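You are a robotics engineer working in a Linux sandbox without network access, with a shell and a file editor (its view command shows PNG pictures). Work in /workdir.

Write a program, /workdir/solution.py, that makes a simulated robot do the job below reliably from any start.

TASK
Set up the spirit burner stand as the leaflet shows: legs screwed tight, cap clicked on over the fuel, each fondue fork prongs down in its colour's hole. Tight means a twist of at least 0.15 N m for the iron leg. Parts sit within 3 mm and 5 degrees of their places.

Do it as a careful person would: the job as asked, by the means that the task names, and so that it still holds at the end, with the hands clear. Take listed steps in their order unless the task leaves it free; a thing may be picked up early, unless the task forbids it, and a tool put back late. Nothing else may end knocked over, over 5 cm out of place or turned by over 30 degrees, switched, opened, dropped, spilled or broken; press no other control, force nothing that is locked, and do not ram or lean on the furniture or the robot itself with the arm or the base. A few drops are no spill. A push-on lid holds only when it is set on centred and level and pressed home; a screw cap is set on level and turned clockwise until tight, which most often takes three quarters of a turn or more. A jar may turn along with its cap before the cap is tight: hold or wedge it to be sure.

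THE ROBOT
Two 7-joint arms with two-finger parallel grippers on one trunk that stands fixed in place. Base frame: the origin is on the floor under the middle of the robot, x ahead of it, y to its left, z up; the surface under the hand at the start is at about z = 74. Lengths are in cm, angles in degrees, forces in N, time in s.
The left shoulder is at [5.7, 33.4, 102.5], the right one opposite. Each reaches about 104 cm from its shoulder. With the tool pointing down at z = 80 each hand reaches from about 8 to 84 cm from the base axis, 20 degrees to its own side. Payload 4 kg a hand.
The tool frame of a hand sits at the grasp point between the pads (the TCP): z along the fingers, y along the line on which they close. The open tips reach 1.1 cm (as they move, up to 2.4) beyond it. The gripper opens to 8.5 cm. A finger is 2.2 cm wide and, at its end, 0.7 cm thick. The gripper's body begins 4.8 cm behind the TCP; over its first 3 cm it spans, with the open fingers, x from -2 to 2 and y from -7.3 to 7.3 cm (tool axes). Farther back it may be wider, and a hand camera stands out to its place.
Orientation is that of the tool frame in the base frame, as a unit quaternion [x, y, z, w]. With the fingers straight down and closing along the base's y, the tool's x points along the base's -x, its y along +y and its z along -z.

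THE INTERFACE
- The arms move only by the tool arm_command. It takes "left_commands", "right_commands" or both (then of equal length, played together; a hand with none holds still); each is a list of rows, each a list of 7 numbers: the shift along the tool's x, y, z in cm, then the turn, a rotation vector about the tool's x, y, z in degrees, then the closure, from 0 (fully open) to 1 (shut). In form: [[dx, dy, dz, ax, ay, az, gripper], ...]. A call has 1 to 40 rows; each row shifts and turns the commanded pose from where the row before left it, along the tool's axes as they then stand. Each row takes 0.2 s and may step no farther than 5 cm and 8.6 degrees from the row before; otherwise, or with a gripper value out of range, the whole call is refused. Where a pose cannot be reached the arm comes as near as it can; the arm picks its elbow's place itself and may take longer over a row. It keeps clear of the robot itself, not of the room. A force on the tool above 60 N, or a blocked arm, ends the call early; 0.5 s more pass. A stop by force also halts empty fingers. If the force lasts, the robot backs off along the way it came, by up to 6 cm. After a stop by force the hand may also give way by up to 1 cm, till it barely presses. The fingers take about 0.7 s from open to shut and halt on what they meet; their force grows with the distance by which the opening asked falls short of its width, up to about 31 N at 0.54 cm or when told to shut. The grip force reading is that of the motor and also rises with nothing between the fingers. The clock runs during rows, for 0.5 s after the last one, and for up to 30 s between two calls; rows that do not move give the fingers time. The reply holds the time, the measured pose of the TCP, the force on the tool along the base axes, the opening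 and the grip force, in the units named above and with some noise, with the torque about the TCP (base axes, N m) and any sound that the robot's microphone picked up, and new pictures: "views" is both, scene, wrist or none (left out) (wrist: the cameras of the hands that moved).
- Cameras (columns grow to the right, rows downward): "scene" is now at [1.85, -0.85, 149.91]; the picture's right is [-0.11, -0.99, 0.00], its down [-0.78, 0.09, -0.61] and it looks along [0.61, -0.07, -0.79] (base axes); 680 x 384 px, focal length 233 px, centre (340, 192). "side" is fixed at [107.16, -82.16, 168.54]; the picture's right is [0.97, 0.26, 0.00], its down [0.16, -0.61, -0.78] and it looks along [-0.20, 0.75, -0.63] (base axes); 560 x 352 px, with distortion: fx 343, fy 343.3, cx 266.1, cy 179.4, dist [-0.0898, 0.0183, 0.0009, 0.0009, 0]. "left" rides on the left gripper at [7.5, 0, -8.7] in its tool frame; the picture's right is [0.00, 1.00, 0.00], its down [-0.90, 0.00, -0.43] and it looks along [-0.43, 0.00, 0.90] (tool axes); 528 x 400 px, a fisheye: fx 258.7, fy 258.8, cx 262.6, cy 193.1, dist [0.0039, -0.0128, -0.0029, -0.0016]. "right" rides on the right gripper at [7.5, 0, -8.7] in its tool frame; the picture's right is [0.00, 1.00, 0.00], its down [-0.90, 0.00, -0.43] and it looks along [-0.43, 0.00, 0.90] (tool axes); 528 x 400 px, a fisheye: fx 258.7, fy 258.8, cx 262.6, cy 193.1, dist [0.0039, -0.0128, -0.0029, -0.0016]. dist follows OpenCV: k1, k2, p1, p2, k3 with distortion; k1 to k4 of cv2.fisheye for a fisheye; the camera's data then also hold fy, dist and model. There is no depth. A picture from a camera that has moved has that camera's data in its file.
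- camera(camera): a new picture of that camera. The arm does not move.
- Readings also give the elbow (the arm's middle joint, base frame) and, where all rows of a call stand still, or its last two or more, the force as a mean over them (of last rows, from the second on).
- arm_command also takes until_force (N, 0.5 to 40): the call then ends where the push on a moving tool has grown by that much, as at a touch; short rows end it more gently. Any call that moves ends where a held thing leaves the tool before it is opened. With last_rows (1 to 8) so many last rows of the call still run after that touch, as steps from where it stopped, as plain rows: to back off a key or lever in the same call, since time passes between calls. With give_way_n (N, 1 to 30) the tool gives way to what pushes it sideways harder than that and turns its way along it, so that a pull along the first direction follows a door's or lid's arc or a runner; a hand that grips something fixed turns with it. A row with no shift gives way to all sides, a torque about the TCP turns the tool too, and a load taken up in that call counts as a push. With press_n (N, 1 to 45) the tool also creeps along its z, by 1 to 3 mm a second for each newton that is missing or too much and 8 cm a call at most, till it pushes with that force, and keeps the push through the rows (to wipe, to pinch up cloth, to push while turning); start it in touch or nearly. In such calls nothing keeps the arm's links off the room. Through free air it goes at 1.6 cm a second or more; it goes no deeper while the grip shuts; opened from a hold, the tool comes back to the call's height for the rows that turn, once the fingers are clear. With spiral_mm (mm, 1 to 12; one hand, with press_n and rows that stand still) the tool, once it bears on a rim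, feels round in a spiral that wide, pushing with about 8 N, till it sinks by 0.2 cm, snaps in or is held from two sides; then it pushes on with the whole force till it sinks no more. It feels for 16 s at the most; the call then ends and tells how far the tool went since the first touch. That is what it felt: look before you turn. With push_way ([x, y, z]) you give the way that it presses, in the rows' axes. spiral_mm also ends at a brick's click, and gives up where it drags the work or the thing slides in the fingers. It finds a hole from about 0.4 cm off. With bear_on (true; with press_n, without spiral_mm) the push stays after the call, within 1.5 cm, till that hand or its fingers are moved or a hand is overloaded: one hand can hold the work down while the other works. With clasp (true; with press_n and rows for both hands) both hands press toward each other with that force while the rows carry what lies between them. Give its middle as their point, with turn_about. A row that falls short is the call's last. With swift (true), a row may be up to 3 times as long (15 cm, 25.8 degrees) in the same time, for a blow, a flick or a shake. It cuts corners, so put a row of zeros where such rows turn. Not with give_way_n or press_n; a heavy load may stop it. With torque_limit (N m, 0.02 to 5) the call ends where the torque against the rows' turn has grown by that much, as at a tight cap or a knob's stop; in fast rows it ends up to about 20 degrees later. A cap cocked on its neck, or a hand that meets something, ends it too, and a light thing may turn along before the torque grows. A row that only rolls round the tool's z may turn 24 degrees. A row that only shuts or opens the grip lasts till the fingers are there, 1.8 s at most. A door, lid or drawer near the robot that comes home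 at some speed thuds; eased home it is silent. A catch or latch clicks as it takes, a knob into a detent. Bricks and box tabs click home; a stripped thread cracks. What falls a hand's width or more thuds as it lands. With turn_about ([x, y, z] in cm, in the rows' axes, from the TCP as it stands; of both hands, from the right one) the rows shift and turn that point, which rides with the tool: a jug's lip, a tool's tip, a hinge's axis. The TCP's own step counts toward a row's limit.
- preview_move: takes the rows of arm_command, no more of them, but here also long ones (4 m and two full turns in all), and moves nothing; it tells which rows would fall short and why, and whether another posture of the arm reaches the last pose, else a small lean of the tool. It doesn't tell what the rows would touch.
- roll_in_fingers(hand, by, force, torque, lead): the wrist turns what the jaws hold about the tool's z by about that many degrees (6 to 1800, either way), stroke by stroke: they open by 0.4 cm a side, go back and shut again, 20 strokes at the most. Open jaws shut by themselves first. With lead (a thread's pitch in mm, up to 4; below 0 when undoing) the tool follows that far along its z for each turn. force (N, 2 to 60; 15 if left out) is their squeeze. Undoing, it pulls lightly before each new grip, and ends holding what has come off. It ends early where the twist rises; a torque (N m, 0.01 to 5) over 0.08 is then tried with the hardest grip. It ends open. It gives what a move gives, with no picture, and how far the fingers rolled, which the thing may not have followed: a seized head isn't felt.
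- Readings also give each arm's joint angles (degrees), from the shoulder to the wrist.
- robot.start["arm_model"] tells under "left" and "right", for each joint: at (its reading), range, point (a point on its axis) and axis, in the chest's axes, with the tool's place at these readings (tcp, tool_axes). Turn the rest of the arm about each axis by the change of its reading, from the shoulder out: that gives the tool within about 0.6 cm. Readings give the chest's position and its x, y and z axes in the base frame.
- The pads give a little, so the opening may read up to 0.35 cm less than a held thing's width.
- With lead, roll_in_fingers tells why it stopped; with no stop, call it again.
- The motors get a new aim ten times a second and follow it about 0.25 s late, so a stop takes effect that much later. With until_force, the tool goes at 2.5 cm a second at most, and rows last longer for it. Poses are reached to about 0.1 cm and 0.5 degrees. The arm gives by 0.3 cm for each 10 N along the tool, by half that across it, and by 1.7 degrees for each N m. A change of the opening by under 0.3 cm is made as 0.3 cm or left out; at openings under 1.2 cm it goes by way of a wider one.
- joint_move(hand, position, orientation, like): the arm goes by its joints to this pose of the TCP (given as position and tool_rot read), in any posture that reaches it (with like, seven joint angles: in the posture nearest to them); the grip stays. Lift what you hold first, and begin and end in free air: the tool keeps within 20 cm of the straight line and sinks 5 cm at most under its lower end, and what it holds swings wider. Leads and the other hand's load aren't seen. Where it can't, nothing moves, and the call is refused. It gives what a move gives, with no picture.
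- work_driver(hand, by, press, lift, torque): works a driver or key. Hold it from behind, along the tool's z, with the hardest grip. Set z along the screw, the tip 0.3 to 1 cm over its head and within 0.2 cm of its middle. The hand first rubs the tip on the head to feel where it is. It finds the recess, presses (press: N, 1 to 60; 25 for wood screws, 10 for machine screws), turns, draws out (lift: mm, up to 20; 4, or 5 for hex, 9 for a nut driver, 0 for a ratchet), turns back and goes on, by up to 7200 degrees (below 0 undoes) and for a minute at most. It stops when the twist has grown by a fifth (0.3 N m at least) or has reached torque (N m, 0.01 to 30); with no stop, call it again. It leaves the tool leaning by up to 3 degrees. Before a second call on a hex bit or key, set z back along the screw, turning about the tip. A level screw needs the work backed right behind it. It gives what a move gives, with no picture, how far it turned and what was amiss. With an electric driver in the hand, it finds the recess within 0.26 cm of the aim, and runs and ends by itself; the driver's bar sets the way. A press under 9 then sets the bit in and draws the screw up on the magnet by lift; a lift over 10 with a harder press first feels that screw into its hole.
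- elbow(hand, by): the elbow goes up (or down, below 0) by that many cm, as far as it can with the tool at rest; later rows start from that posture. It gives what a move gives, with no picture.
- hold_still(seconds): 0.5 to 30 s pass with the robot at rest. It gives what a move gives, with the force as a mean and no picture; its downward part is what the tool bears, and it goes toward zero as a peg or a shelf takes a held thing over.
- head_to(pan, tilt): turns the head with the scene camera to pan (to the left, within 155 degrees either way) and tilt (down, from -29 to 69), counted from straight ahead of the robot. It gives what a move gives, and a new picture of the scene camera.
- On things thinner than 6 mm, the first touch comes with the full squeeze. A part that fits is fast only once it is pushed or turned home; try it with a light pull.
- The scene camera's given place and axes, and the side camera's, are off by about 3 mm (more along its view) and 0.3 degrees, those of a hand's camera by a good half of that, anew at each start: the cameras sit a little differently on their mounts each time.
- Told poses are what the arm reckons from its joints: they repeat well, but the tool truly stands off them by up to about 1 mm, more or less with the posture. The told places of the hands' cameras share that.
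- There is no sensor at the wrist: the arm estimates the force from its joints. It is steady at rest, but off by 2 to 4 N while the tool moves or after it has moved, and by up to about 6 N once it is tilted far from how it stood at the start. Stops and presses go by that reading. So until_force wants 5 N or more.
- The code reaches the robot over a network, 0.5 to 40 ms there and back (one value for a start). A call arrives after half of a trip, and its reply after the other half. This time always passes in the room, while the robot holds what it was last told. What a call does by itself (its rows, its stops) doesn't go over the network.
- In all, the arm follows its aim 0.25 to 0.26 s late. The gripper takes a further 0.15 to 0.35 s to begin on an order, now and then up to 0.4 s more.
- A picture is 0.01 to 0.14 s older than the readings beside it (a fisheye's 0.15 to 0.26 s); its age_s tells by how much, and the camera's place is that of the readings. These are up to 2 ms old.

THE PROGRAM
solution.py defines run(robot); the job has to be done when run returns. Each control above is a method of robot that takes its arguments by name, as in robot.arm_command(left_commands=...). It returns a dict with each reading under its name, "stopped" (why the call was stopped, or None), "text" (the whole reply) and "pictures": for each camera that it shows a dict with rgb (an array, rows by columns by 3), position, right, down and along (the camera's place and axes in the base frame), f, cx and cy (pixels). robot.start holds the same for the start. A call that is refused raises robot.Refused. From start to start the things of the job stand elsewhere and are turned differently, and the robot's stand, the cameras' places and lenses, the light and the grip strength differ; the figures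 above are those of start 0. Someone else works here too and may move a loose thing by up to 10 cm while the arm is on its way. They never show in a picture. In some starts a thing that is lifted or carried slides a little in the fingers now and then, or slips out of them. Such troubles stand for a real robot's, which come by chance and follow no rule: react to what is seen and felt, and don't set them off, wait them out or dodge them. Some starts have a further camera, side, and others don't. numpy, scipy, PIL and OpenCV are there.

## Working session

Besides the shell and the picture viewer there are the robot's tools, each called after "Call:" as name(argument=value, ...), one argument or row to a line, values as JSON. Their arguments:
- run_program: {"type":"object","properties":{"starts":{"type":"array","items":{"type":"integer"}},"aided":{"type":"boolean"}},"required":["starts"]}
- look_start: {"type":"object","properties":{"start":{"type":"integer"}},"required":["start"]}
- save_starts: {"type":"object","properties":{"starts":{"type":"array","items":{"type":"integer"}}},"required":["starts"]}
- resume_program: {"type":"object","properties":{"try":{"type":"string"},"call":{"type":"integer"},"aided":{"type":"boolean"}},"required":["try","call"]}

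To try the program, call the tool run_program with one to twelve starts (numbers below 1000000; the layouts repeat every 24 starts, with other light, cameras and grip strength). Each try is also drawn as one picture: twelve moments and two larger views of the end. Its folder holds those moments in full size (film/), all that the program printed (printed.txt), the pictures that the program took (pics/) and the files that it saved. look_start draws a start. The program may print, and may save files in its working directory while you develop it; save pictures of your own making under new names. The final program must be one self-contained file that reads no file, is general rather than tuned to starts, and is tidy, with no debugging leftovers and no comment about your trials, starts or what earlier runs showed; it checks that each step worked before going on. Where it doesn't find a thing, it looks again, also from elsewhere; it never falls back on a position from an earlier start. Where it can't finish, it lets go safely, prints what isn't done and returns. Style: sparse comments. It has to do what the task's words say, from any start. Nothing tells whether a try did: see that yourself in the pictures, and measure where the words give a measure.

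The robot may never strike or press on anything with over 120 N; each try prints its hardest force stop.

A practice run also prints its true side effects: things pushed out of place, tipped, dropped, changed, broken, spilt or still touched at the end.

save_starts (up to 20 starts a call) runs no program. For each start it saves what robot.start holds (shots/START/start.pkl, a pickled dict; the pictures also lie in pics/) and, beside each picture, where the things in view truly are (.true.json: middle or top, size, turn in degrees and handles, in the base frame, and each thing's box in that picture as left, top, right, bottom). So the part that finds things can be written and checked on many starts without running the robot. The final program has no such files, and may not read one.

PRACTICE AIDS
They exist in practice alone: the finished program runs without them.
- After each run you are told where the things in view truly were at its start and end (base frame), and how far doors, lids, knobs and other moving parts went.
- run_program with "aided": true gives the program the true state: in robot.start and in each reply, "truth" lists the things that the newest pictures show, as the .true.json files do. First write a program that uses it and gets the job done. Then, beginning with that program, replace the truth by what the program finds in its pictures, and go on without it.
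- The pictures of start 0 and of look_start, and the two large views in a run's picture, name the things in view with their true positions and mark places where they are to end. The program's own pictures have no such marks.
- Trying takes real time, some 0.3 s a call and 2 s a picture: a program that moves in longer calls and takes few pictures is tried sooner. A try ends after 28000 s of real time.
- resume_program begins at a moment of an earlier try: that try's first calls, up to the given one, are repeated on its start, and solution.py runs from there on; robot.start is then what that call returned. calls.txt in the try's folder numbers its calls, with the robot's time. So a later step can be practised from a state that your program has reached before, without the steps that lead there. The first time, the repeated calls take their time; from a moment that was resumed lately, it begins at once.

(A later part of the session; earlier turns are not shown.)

```bash
cd /workdir && cat src/i_choice.py src/j_finder.py
```

```text
HOVER, LIFT = 8.0, 4.0
HANDY = vec(54, 0, TABLE)


def distinct(poses):
    """The different poses, and which of them each given one is."""
    keys = np.round([np.r_[pose.p * 5, pose.R.ravel() * 20] + 0.317 for pose in poses])
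    _, first, which = np.unique(keys, axis=0, return_index=True, return_inverse=True)
    return [poses[i] for i in first], which.ravel()


def aimed_at(point, distance, yaw, tilt):
    """The tool pose whose camera sees the point from that far."""
    R = tool_axes(yaw, tilt)
    return Pose(point - R @ (MOUNT @ (distance * unit([0, -0.1, 1]))), R)


class Transfer:
    """An arm, its hold and grip on the part, the goal, the postures above both ends and a way between them."""
    drop, way = 0.0, ()

    def __init__(self, cost, arm, hold, grip, goal, above_part, above_goal):
        self.cost, self.arm, self.hold, self.grip, self.goal = cost, arm, hold, grip, goal
        self.above_part, self.above_goal = above_part, above_goal


class Goal:
    """Poses for a part, the height from which it is lowered there, and whether the hand twirls it."""

    def __init__(self, poses, rise=LIFT, twirl=False, costs=0.0):
        self.poses, self.rise, self.twirl, self.costs = poses, rise, twirl, np.reshape(costs, (-1, 1))


class Chooser:
    """Chooses arms, grips, viewpoints and free spots."""

    def __init__(self, world, arms):
        self.world, self.arms = world, arms

    def rate(self, arm, poses, grips, run, hands, skip, near):
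        tools, which = distinct([pose @ grip for pose in poses for grip in grips])
        others = arm.other.spheres(arm.other.planner.parked)
        cost, joints = arm.planner.postures([run(tool) for tool in tools], hands, others, near, skip)
        return cost[which].reshape(len(poses), -1), joints[which].reshape(len(poses), -1, 7)

    def skipped(self, part):
        if part is self.world.board:
            return [Board.plate, Board.seat]
        return [part, self.world.rest] if isinstance(part, Fork) else [part]

    def picks(self, arm, part, poses, hold):
        """The cost of taking the part from each pose by each grip, and the posture above it."""
        jaws = hand_spheres(hold.gape)
        cost, joints = self.rate(arm, poses, hold.grips, lambda tool: [tool.back(HOVER), tool.back(3), tool, tool + LIFT * UP],
                                 [(jaws, 0.8), *[(jaws, 0.2)] * 3], self.skipped(part), arm.joints)
        return cost + hold.costs, joints

    def puts(self, arm, part, goal, hold, grips, near):
        """The cost of setting the part down in each pose by each grip, and the posture above it."""
        jaws = low = hand_spheres(min(hold.width + part.play, hold.gape))
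        if goal.twirl:
            low = np.concatenate([np.c_[jaws[:, :3] @ turn(UP, a), jaws[:, 3]] for a in range(0, 360, 30)])
        cost, joints = self.rate(arm, goal.poses, grips, lambda tool: [tool + goal.rise * UP, tool, tool.back(HOVER - 2)],
                                 [(jaws, 0.6), (low, 0.15), (jaws, 0.3)], [part], near)
        return cost + goal.costs, joints

    def transfer(self, part, goal, fine):
        """The best way to take the part to the goal, or None."""
        plans = []
        for arm, hold in itertools.product(self.arms, part.holds(part.pose, fine)):
            (first,), (starts,) = self.picks(arm, part, [part.pose], hold)
            first = first + 0.7 * (not arm.other.is_parked)
            good = [i for i in np.argsort(first)[:max(24, 1500 // len(goal.poses))] if np.isfinite(first[i])]
            if not good:
                continue
            second, ends = self.puts(arm, part, goal, hold, [hold.grips[i] for i in good], starts[good[0]])
            total = first[good] + second + joint_distance(starts[good], ends) / 120 + 2 * (starts[good, 5] * ends[..., 5] < 0)
            plans += [Transfer(total[i, j], arm, hold, hold.grips[good[j]], goal.poses[i], starts[good[j]], ends[i, j])
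                      for i, j in np.argwhere(np.isfinite(total))]
        for _ in range(4):
            if not plans:
                break
            plan = min(plans, key=lambda plan: plan.cost)
            arm = plan.arm
            lifted = arm.planner.like(part.pose @ plan.grip + LIFT * UP, plan.above_part)
            plan.way = Roadmap(arm.planner, lifted, plan.above_goal, plan.hold.width, Load(part, plan.grip.inverse(), plan.hold),
                               arm.other.spheres(arm.other.planner.parked)).route(arm.rng)
            if plan.way:
                return plan
            plans = [other for other in plans if other.arm is not arm or 50 < joint_distance(other.above_part, plan.above_part)
                     + joint_distance(other.above_goal, plan.above_goal)]
        return None

    def onward(self, part, poses, goal):
        """The cost of going on from each pose to the goal; with no goal, that of a fine hold alone."""
        level = [lying(pose.p, bearing(pose.z)) if pose.z[2] < 0.7 else pose for pose in poses]
        (hold,), totals = part.holds(level[0], True), []
        for arm in self.arms:
            ends = self.puts(arm, part, goal, hold, hold.grips, arm.planner.parked)[0].min(0) if goal else 0
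            totals.append((self.picks(arm, part, level, hold)[0] + ends).min(1))
        return np.min(totals, 0)

    def spots(self, part, stances, keep_out=None):
        """Sets of free poses on the table, the handiest first."""
        world = self.world
        spots = lattice(np.arange(34, 78, 3.0), np.arange(-45, 46, 3.0), [TABLE])
        spots = spots[world.room(spots[:, None] + UP, 0.0, [part]) >= 4]
        rank = norm((spots - HANDY) * [1.5, 1, 1]) + 0.5 * norm(spots - part.centre)
        while len(spots) and np.isfinite(rank.min()):
            spot = spots[np.argmin(rank)]
            rank[np.argmin(rank)] = np.inf
            poses = stances(spot)
            points = np.array([pose @ part.skin for pose in poses])
            free = world.room(points, 0.0, [part]) > 2.5
            free &= ((points[..., :2] > world.low + 3) & (points[..., :2] < world.high - 6)).all((1, 2))
            if keep_out is not None:
                free &= keep_out(points) > 2.5
            if free.any():
                rank[norm(spots - spot) < 5] = np.inf
                yield [pose for pose, good in zip(poses, free) if good]

    def staging(self, part, stances, fine, goal=None, keep_out=None):
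        """The best way to take the part to a free spot from which the goal is in reach, or None."""
        if not any(np.isfinite(self.picks(arm, part, [part.pose], hold)[0]).any()
                   for arm in self.arms for hold in part.holds(part.pose, fine)):
            return None
        found = []
        for poses in itertools.islice(self.spots(part, stances, keep_out), 30):
            costs = self.onward(part, poses, goal)
            good = np.flatnonzero(np.isfinite(costs))
            plan = self.transfer(part, Goal([poses[i] for i in good], costs=costs[good]), fine) if len(good) else None
            found += [plan] if plan else []
            if len(found) == 3:
                break
        return min(found, key=lambda plan: plan.cost, default=None)

    def way_down(self, arm):
        """A way to lay the held part on a free spot, as low as the fingers allow, or None."""
        part, hold, grip = arm.load.part, arm.load.hold, arm.load.in_tool.inverse()
        spots = list(itertools.islice(self.spots(part, lambda spot: part.laid(spot) + part.stood(spot)), 15))
        for drop, poses in itertools.product((0, 0.6, 1.2), spots):
            costs, ends = self.puts(arm, part, Goal([pose + drop * UP for pose in poses]), hold, [grip], arm.joints)
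            if np.isfinite(costs.min()):
                plan = Transfer(costs.min(), arm, hold, grip, poses[np.argmin(costs)], None, ends[np.argmin(costs), 0])
                plan.drop = drop
                return plan
        return None

    def stretch(self, board_pose):
        """How far an arm must stretch to turn a leg on the farthest stud."""
        wrists = board_pose @ Board.studs + 45 * UP
        return np.min([norm(wrists - arm.planner.chain.points[1]) for arm in self.arms], 0).max()

    def board_sweep(self, shift):
        """A measure of how near sets of points are to the board's way."""
        poses = [self.world.board.pose + part * shift for part in np.linspace(0, 1, 9)]
        return lambda points: np.min([Board.plate.distance(pose, points * [1, 1, 0] + (TABLE + 1) * UP).min(-1)
                                      for pose in poses], 0)

    def board_shift(self):
        """The handiest shift that brings all studs within reach, and the parts in its way."""
        world, options = self.world, []
        loose = [thing for thing in world.known([world.board]) if thing.home is None]
        for length, way in itertools.product(range(2, 25), range(100, 261, 10)):
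            shift = length * heading(way)
            edge = (world.board.pose + shift) @ world.board.skin
            if self.stretch(world.board.pose + shift) < 71 and (edge[:, :2] > world.low + 1).all():
                gap = self.board_sweep(shift)
                hit = [thing for thing in loose if gap(thing.pose @ thing.skin) < 1.2]
                if all(isinstance(thing, Part) for thing in hit):
                    options.append((length + 8 * len(hit), shift, hit))
        if not options:
            raise Failed("there is no room to bring the board nearer")
        return min(options, key=lambda option: option[0])[1:]

    def drag(self, shift):
        """The best way to take the board by its seat and slide it."""
        board, options = self.world.board, []
        (hold,) = board.holds(board.pose, False)
        jaws = hand_spheres(hold.gape)
        for arm in self.arms:
            (costs,), (joints,) = self.rate(
                arm, [board.pose], hold.grips, lambda tool: [tool.back(HOVER), tool, tool + shift, tool.back(HOVER) + shift],
                [(jaws, 0.5)] * 4, self.skipped(board), arm.joints)
            best = np.argmin(costs + hold.costs)
            options.append(Transfer((costs + hold.costs)[best], arm, hold, hold.grips[best], board.pose + shift, joints[best], None))
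        plan = min(options, key=lambda option: option.cost)
        if not np.isfinite(plan.cost):
            raise Failed("no hand reaches the board")
        return plan

    def viewpoint(self, thing, used):
        """An arm and a posture for a close look at the thing, away from the eyes used before."""
        point = thing.pose @ thing.pivot
        tools = [aimed_at(point, 19 + 0.6 * thing.radius, yaw, tilt) for yaw in range(0, 360, 30) for tilt in (-25, -5, 15, 35)]
        eyes = np.array([tool @ MOUNT.p for tool in tools])
        skin = thing.pose @ thing.skin[::max(1, len(thing.skin) // 30)] + 0.3 * UP
        costs = np.array([abs(between(eye - point, UP) - thing.slant) / 20
                          + 5 * (1 - self.world.in_sight(skin, eye, [thing]).mean())
                          + sum(4 * np.exp(-norm(eye - other) / 8) for other in used) for eye in eyes])
        return self.best_posture(tools, costs)

    def best_posture(self, tools, costs):
        options = []
        for arm in self.arms:
            (cost,), (joints,) = self.rate(arm, [HERE], tools, lambda tool: [tool], [(hand_spheres(8.5), 2.5)], (), arm.joints)
            cost = cost + costs + 0.7 * (not arm.other.is_parked)
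            options.append((cost.min(), arm, joints[np.argmin(cost)]))
        cost, arm, joints = min(options, key=lambda option: option[0])
        return (arm, joints) if np.isfinite(cost) else (None, None)


class Finder:
    """Moves the head and the hands so as to see things."""

    def __init__(self, link, world, arms, sight, chooser):
        self.link, self.world, self.arms, self.sight, self.chooser = link, world, arms, sight, chooser

    def head_view(self, pan=0, tilt=52):
        for arm in self.arms:
            arm.park()
        self.link.call("head_to", pan=pan, tilt=tilt)
        return View(self.link.call("camera", camera="scene")["pictures"]["scene"])

    def view_from(self, arm, joints):
        arm.other.park()
        if arm.opening < 8.45:
            arm.grip(8.5)
        arm.travel(joints)
        return arm.look()

    def inspect(self, thing, looks=2, reach=13):
        """Looks at the thing's place from close by; tells whether it is there."""
        used = []
        for _ in range(looks):
            arm, joints = self.chooser.viewpoint(thing, used)
            if arm is None:
                break
            view = self.view_from(arm, joints)
            used.append(view.pose.p)
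            if self.sight.locate(thing, view, reach):
                return True
        return False

    def wide_views(self):
        """Views of the table, first by the head and then by the hands."""
        for pan, tilt in ((0, 52), (25, 48), (-25, 48)):
            yield self.head_view(pan, tilt)
        for x, y in ((50, 42), (78, 38), (78, 0), (52, 0), (50, -42), (78, -38)):
            tools = [aimed_at(vec(x, y, TABLE), 42, yaw, tilt) for yaw in range(0, 360, 30) for tilt in (-25, -5, 15)]
            arm, joints = self.chooser.best_posture(tools, [between(tool.R @ MOUNT.z, -UP) / 15 for tool in tools])
            if arm is not None:
                yield self.view_from(arm, joints)

    def confirm(self, thing):
        """Checks the thing's supposed places one after the other."""
        guesses = ([thing.pose] if thing.pose is not None else []) + thing.hints
        thing.hints = []
        for guess in guesses:
            self.world.put(thing, guess)
            if self.inspect(thing):
                return True
            thing.refuted.append(guess)
        thing.pose = None
        return False

    def find(self, thing):
        if thing.sure or self.confirm(thing):
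            return
        for least in (0.55, 0.4):
            thing.refuted = []
            for view in self.wide_views():
                self.sight.survey(view, [thing], least)
                if self.confirm(thing):
                    return
        raise Failed(f"the {thing.name} is nowhere to be seen")

    def refresh(self):
        """Looks over the table, and closely at whatever is not where it was."""
        self.sight.survey(self.head_view())
        unsure = [thing for thing in self.world.known() if not thing.sure and thing.outline]
        for thing in sorted(unsure, key=lambda thing: thing.centre[1]):
            self.confirm(thing)
```

```bash
cd /workdir && cat src/f_plan.py src/b_arm.py
```

```text
SWIVELS = (-30, -5, -55, -80, 20)
TRUNK = (Solid([-25, -17, 0], [9, 17, 165]), drum(7, 0, 109, (6, 33.3)), drum(7, 0, 109, (6, -33.3)))
PALM = np.array([(0, y, -6.8, 2.3) for y in (-1, 1)]
                + [(x, y, -10.4, 3.3) for x in (-2.7, 1.3) for y in (-1.6, 1.6)]
                + [(x, 0, -10.4, 2.9) for x in (5.5, 8)]
                + [(x, y, -15.2, 3.5) for x in (2, 5) for y in (-2.2, 2.2)]
                + [(0, 0, -15, 5), (0, 0, -19.5, 5.2), (0, 0, -24, 5.5)])
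ROUGH_HAND = np.array([(0, 0, -3, 6.5), (2, 0, -12, 9), (0, 0, -22, 7)])


def hand_spheres(opening, load=None):
    """Rows of x, y, z and radius in the tool frame: both fingers, the palm and what is held."""
    half, tip = opening / 2, finger_tip(opening)
    finger = np.array([(x, half + 0.38, tip - z, 0.38) for x in (-0.85, 0, 0.85) for z in (0.28, 1.4, 2.7)]
                      + [(0, half + 0.8, tip - 1.7, 0.7), (0, half + 0.9, tip - 3.1, 0.8),
                         (-0.8, half + 1, tip - 4.8, 1.3), (0.8, half + 1, tip - 4.8, 1.3),
                         (0, half + 2, tip - 5.2, 1.5), (0, half / 2 + 3.3, -6.3, 2.1)])
    held = np.zeros((0, 4)) if load is None else np.c_[load.in_tool @ load.part.skin, 0 * load.part.skin[:, 0]]
    return np.concatenate([finger, finger * [1, -1, 1, 1], PALM, held])


def carried(spheres, p, R):
    return p[..., None, :] + spheres[:, :3] @ np.swapaxes(R, -1, -2)


class Load:
    def __init__(self, part, in_tool, hold):
        self.part, self.in_tool, self.hold = part, in_tool, hold


class Planner:
    """Finds postures and ways for one arm among the things and past the other arm."""

    def __init__(self, hand, chain, world):
        self.chain, self.world = chain, world
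        side = 1 if hand == "left" else -1
        self.parked = self.like(Pose([34, 56 * side, 107], tool_axes(100 * side)), vec(0, 0, -30, 0, 0, 90, 0))

    def pose(self, q):
        _, _, p, R = self.chain.forward(q[None])
        return Pose(p[0], R[0])

    def like(self, pose, q):
        """The joint angles for a pose in the same posture as q."""
        return self.chain.inverse(pose.p[None], pose.R[None], q[2], q[5] < 0)[0][0]

    def links(self, q):
        """Spheres along the upper arm, forearm and hand, and the tool's pose."""
        joints, _, p, R = self.chain.forward(q)
        shoulder, elbow, wrist = (joints[:, None, j] for j in (1, 3, 5))
        upper = shoulder + (elbow - shoulder) * vec(0.3, 0.55, 0.8, 1)[:, None]
        fore = elbow + (wrist - elbow) * vec(0.25, 0.5, 0.75, 1)[:, None]
        radii = np.r_[8, 8, 8, 8.5, 7, 7, 7, 7.5, ROUGH_HAND[:, 3]]
        return np.concatenate([upper, fore, carried(ROUGH_HAND, p, R)], 1), radii, p, R

    def arm_room(self, q, others):
        points, radii, p, R = self.links(q)
        gap = self.world.room(points[:, 2:8], radii[2:8])
        for solid in TRUNK:
            gap = np.minimum(gap, (solid.distance(HERE, points[:, 5:]) - radii[5:]).min(1))
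        gap = np.minimum(gap, (points[:, :8, 2] - radii[:8]).min(1) - TABLE - 4)
        own = norm(points[:, 8:, None] - points[:, None, :2]) - radii[8:, None] - radii[:2]
        other = norm(points[:, :, None] - others[:, :3]) - radii[:, None] - others[:, 3]
        return np.min([gap, own.min((1, 2)), other.min((1, 2)) - 1], 0), p, R

    def hand_room(self, p, R, spheres, skip, most=4.0):
        points = carried(spheres, p, R)
        return self.world.room(points, spheres[:, 3], skip, most), (points[..., 2] - spheres[:, 3]).min(-1) - TABLE

    def postures(self, runs, hands, others, near, skip=()):
        """The cost and the first joint angles of the best posture that lasts through each run of poses.

        Hands gives, for each pose of a run, the hand's spheres and the room that they need.
        """
        p, R = (np.array([[getattr(pose, key) for pose in run] for run in runs]) for key in "pR")
        cost, best = np.full(len(runs), np.inf), np.zeros((len(runs), 7))
        span = norm(p + R @ self.chain.wrist_in_tool - self.chain.points[1])
        live = np.flatnonzero(((span > 25) & (span < 72.7)).all(1))
        tight = np.zeros(len(runs))
        for i, (spheres, need) in enumerate(hands):
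            gap, height = self.hand_room(p[live, i], R[live, i], spheres, skip)
            tight[live] = np.maximum(tight[live], 0.6 / (0.3 + np.maximum(gap - need, 0)))
            live = live[(gap >= need) & (height > -0.05)]
        for swivel, flip in itertools.product(SWIVELS if len(live) else (), (False, True)):
            q, exact = self.chain.inverse(p[live].reshape(-1, 3), R[live].reshape(-1, 3, 3), swivel, flip)
            q, exact = q.reshape(len(live), -1, 7), exact.reshape(len(live), -1).all(1)
            margin, bend = self.chain.margin(q).min((1, 2)), np.abs(q[..., 5]).min(1)
            good = np.flatnonzero(exact & (margin > 3) & (bend > 12) & (np.ptp(q, axis=1).max(1) < 45))
            if not len(good):
                continue
            gap = self.arm_room(q[good].reshape(-1, 7), others)[0].reshape(len(good), -1).min(1)
            price = (12 / margin[good] + 12 / bend[good] + abs(swivel + 30) / 60 + 0.4 * flip + tight[live[good]]
                     + joint_distance(q[good, 0], near) / 200 + np.where(gap > 0.5, 1 / (0.5 + np.abs(gap)), np.inf))
            better = price < cost[live[good]]
            cost[live[good[better]]], best[live[good[better]]] = price[better], q[good[better], 0]
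        return cost, best


class Roadmap:
    """Ways between two postures, through postures around them; each link is checked when first needed."""

    def __init__(self, planner, start, goal, opening, load, others):
        self.planner, self.spheres, self.load, self.others = planner, hand_spheres(opening, load), load, others
        self.nodes, self.known = np.array([start, goal]), {}
        self.at_ends, self.ends = self.measures(self.nodes)
        self.wanted = vec(10, 1, 3 if load else 9, self.at_ends[:, 3].min() - 6)

    def measures(self, q):
        """The hand's and the arm's room, the height over the table and how level the load is; the tool's place."""
        arm_gap, p, R = self.planner.arm_room(q, self.others)
        gap, height = self.planner.hand_room(p, R, self.spheres, [self.load.part] if self.load else [], 10.0)
        lean = np.zeros(len(q))
        if self.load and isinstance(self.load.part, (Round, Ring, Pot)):
            lean = np.degrees(np.arccos(np.clip((R @ self.load.in_tool.z)[:, 2], -1, 1)))
        return np.c_[gap, arm_gap, height, -lean], p

    def room(self, q):
        """The hand's room in each posture, 0 in a bad one; less is asked near the ends."""
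        found, p = self.measures(q)
        ramps = self.at_ends + vec(-0.3, -0.3, -0.3, 99) + vec(0.12, 0.05, 0.3, 0) * norm(p[:, None] - self.ends)[..., None]
        enough = found >= np.minimum(self.wanted, ramps.min(1))
        return np.where(enough[:, 0], 10, found[:, 0]) * enough[:, 1:].all(1)

    def add(self, p, R, swivel, flip):
        chain = self.planner.chain
        q, exact = chain.inverse(p, R, swivel, flip)
        q = q[exact & (chain.margin(q).min(1) > 3) & (np.abs(q[:, 5]) > 8) & (np.abs(p[:, 1]) < 64)]
        self.nodes = np.r_[self.nodes, q[self.room(q) > 1] if len(q) else q]

    def add_exits(self, q):
        """Postures above one, and back along its fingers."""
        pose = self.planner.pose(q)
        p = np.array([pose.back(back).p + up * UP for back in (0, 6, 12) for up in (0, 4, 9, 15, 22, 30)][1:])
        self.add(p, np.broadcast_to(pose.R, (len(p), 3, 3)), q[2], q[5] < 0)

    def scatter(self, count, rng):
        """Postures above and around the straight way between the ends."""
        start, goal = self.nodes[:2]
        a, b = self.planner.pose(start), self.planner.pose(goal)
        part, turned = np.clip(rng.uniform(-0.3, 1.3, count) + rng.normal(0, 0.15, (2, count)), 0, 1)
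        wild = (rng.random(count) < 0.6) * rng.random(count)
        p = a.p + part[:, None] * (b.p - a.p) + wild[:, None] * rng.normal(0, 14, (count, 3)) * [1, 1, 0]
        p[:, 2] = np.minimum(p[:, 2] + 34 * rng.random(count) ** 2, 122)
        R = np.where((rng.random(count) < 0.5)[:, None, None],
                     a.R @ Rotation.from_rotvec(turned[:, None] * a.twist_to(b), degrees=True).as_matrix(),
                     self.planner.chain.forward(start + turned[:, None] * (goal - start))[3])
        R = Rotation.from_rotvec((wild ** 2 * rng.uniform(-4, 4, count))[:, None] * UP).as_matrix() @ R
        swivel = start[2] + part * (goal[2] - start[2]) + wild * rng.normal(0, 25, count)
        self.add(p, R, swivel, np.where(rng.random(count) < part, goal[5], start[5]) < 0)

    def shortest(self, least):
        """The corners of the shortest way with that much room, or None."""
        length = joint_distance(self.nodes[:, None], self.nodes)
        length = 12 + length + length ** 2 / 300
        length[:, self.room(self.nodes) < least] = np.inf
        for (i, j), room in self.known.items():
            length[i, j] = length[j, i] = length[i, j] if room >= least else np.inf
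        for _ in range(60):
            before = dijkstra(length, indices=1, return_predecessors=True)[1]
            if before[0] < 0:
                break
            way = [0]
            while way[-1] != 1:
                way.append(before[way[-1]])
            for i, j in zip(way, way[1:]):
                if (i, j) not in self.known:
                    self.known[i, j] = self.room(joint_line(*self.nodes[[i, j]])).min()
                if self.known[i, j] < least:
                    length[i, j] = length[j, i] = np.inf
                    near = joint_distance(self.nodes[:, None], self.nodes[[i, j]]) < 25
                    length[np.ix_(near[:, 0], near[:, 1])] += 5
                    length[np.ix_(near[:, 1], near[:, 0])] += 5
                    break
            else:
                return self.nodes[way]
        return None

    def tightened(self, way, least):
        for i in [*range(1, len(way) - 1)] * 2:
            direct = joint_line(way[i - 1], way[i + 1])
            pull = direct[np.argmin(joint_distance(direct, way[i]))] - way[i]
            for corner in way[i] + vec(0.7, 0.45, 0.2)[:, None] * pull:
                if self.room(np.r_[joint_line(way[i - 1], corner), joint_line(corner, way[i + 1])]).min() >= least:
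                    way[i] = corner
                    break
        return way

    def stops(self, way):
        """Postures along the way, the closer together the less room there is: a long swing strays."""
        found = []
        for q in map(joint_line, way, way[1:]):
            stride = 6 + 5 * np.clip((self.measures(q)[0][:, :3] + [0, 6, 0]).min(1), 0, 10)
            done = np.r_[0, np.cumsum(joint_distance(q[0], q[1]) / stride[1:])]
            parts = np.interp(np.linspace(0, done[-1], int(done[-1]) + 2)[1:], done, np.linspace(0, 1, len(q)))
            found += list(q[0] + parts[:, None] * (q[-1] - q[0]))
        return found

    def route(self, rng, planned=()):
        """The postures to pass through, those planned if they still serve; none if no way is found."""
        way = [self.nodes[0], *planned]
        if planned and self.room(np.concatenate(list(map(joint_line, way, way[1:])))).min() > 1.2:
            return planned
        self.add_exits(self.nodes[0])
        self.add_exits(self.nodes[1])
        for least, count in ((4, 100), (4, 200), (3, 200), (2, 200), (2, 200), (1.5, 300), (1.2, 300)):
            self.scatter(count, rng)
            way = self.shortest(least)
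            if way is not None:
                return self.stops(self.tightened(way, least))
        return []


def joint_distance(a, b):
    return norm((a - b) * [1, 1, 0.6, 0.8, 0.5, 0.6, 0.35])


def joint_line(a, b):
    return np.linspace(a, b, int(joint_distance(a, b) / 1.5) + 3)
class Kinematics:
    """The arm's chain, reckoned from its straight posture."""

    def __init__(self, model, chest):
        self.low, self.high = np.array(model["range"], float).T
        self.axes = unit(model["axis"]) @ chest.R.T
        self.points = chest @ model["point"]
        self.tcp = chest @ model["tcp"]
        self.tool = Rotation.from_matrix(chest.R @ np.array(model["tool_axes"]).T).as_matrix()
        points, axes, tcp, tool = self.forward(-np.array([model["at"]], float))
        self.points, self.axes, self.tcp, self.tool = points[0], axes[0], tcp[0], tool[0]
        self.wrist_in_tool = self.tool.T @ (self.points[5] - self.tcp)
        a, b = self.axes[4], self.axes[5]
        self.wrist_frame = np.array([unit(np.cross(b, a)), unit(np.cross(a, np.cross(b, a))), a]).T

    def chain(self, q):
        R = np.broadcast_to(np.eye(3), (len(q), 3, 3))
        t = np.zeros((len(q), 3))
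        points, axes = [], []
        for j in range(q.shape[1]):
            points.append(t + R @ self.points[j])
            axes.append(R @ self.axes[j])
            R = R @ Rotation.from_rotvec(np.radians(q[:, j, None]) * self.axes[j]).as_matrix()
            t = points[-1] - R @ self.points[j]
        return np.stack(points, 1), np.stack(axes, 1), t, R

    def forward(self, q):
        points, axes, t, R = self.chain(q)
        return points, axes, t + R @ self.tcp, R @ self.tool

    def inverse(self, p, R, swivel, flip):
        """Joint angles for many poses at a given third joint and wrist side, and which exist."""
        wrist = p + R @ self.wrist_in_tool
        d = wrist - self.points[1]
        upper, fore = norm(self.points[3] - self.points[1]), norm(self.points[5] - self.points[3])
        span = np.clip(norm(d), 20, upper + fore - 0.2)
        bend = np.arccos((span ** 2 - upper ** 2 - fore ** 2) / (2 * upper * fore))
        q = np.zeros((len(p), 4))
        q[:, 2], q[:, 3] = swivel, np.degrees(bend)
        _, _, t, F = self.chain(q)
        w = t + F @ self.points[5] - self.points[1]
        lean = np.arccos(np.clip(d[:, 2] / np.hypot(w[:, 0], w[:, 2]), -1, 1))
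        q[:, 1] = np.degrees(lean - np.arctan2(w[:, 0], w[:, 2]))
        out = np.arctan2(w[:, 1], np.hypot(w[:, 0], w[:, 2]) * np.sin(lean))
        q[:, 0] = np.degrees(np.arctan2(d[:, 1], d[:, 0]) - out) * np.sign(self.axes[0, 2])
        free = [0, 1, 3]
        for _ in range(5):
            points, axes, t, F = self.chain(q)
            w = t + F @ self.points[5]
            miss = wrist - w
            J = np.cross(axes[:, free], w[:, None] - points[:, free])
            step = np.linalg.solve(J @ J.transpose(0, 2, 1) + 0.5 * np.eye(3), J @ miss[..., None])
            q[:, free] += np.clip(np.degrees(step[..., 0]), -10, 10)
        M = self.wrist_frame.T @ F.transpose(0, 2, 1) @ R @ self.tool.T @ self.wrist_frame
        side = np.where(flip, -1.0, 1.0)
        rest = np.degrees([np.arctan2(side * M[:, 1, 2], side * M[:, 0, 2]),
                           side * np.arccos(np.clip(M[:, 2, 2], -1, 1)),
                           np.arctan2(side * M[:, 2, 1], -side * M[:, 2, 0])]).T
        q = wrap(np.c_[q, rest])
        return q, norm(miss) < 0.3

    def margin(self, q):
        return np.minimum(q - self.low, self.high - q)
```

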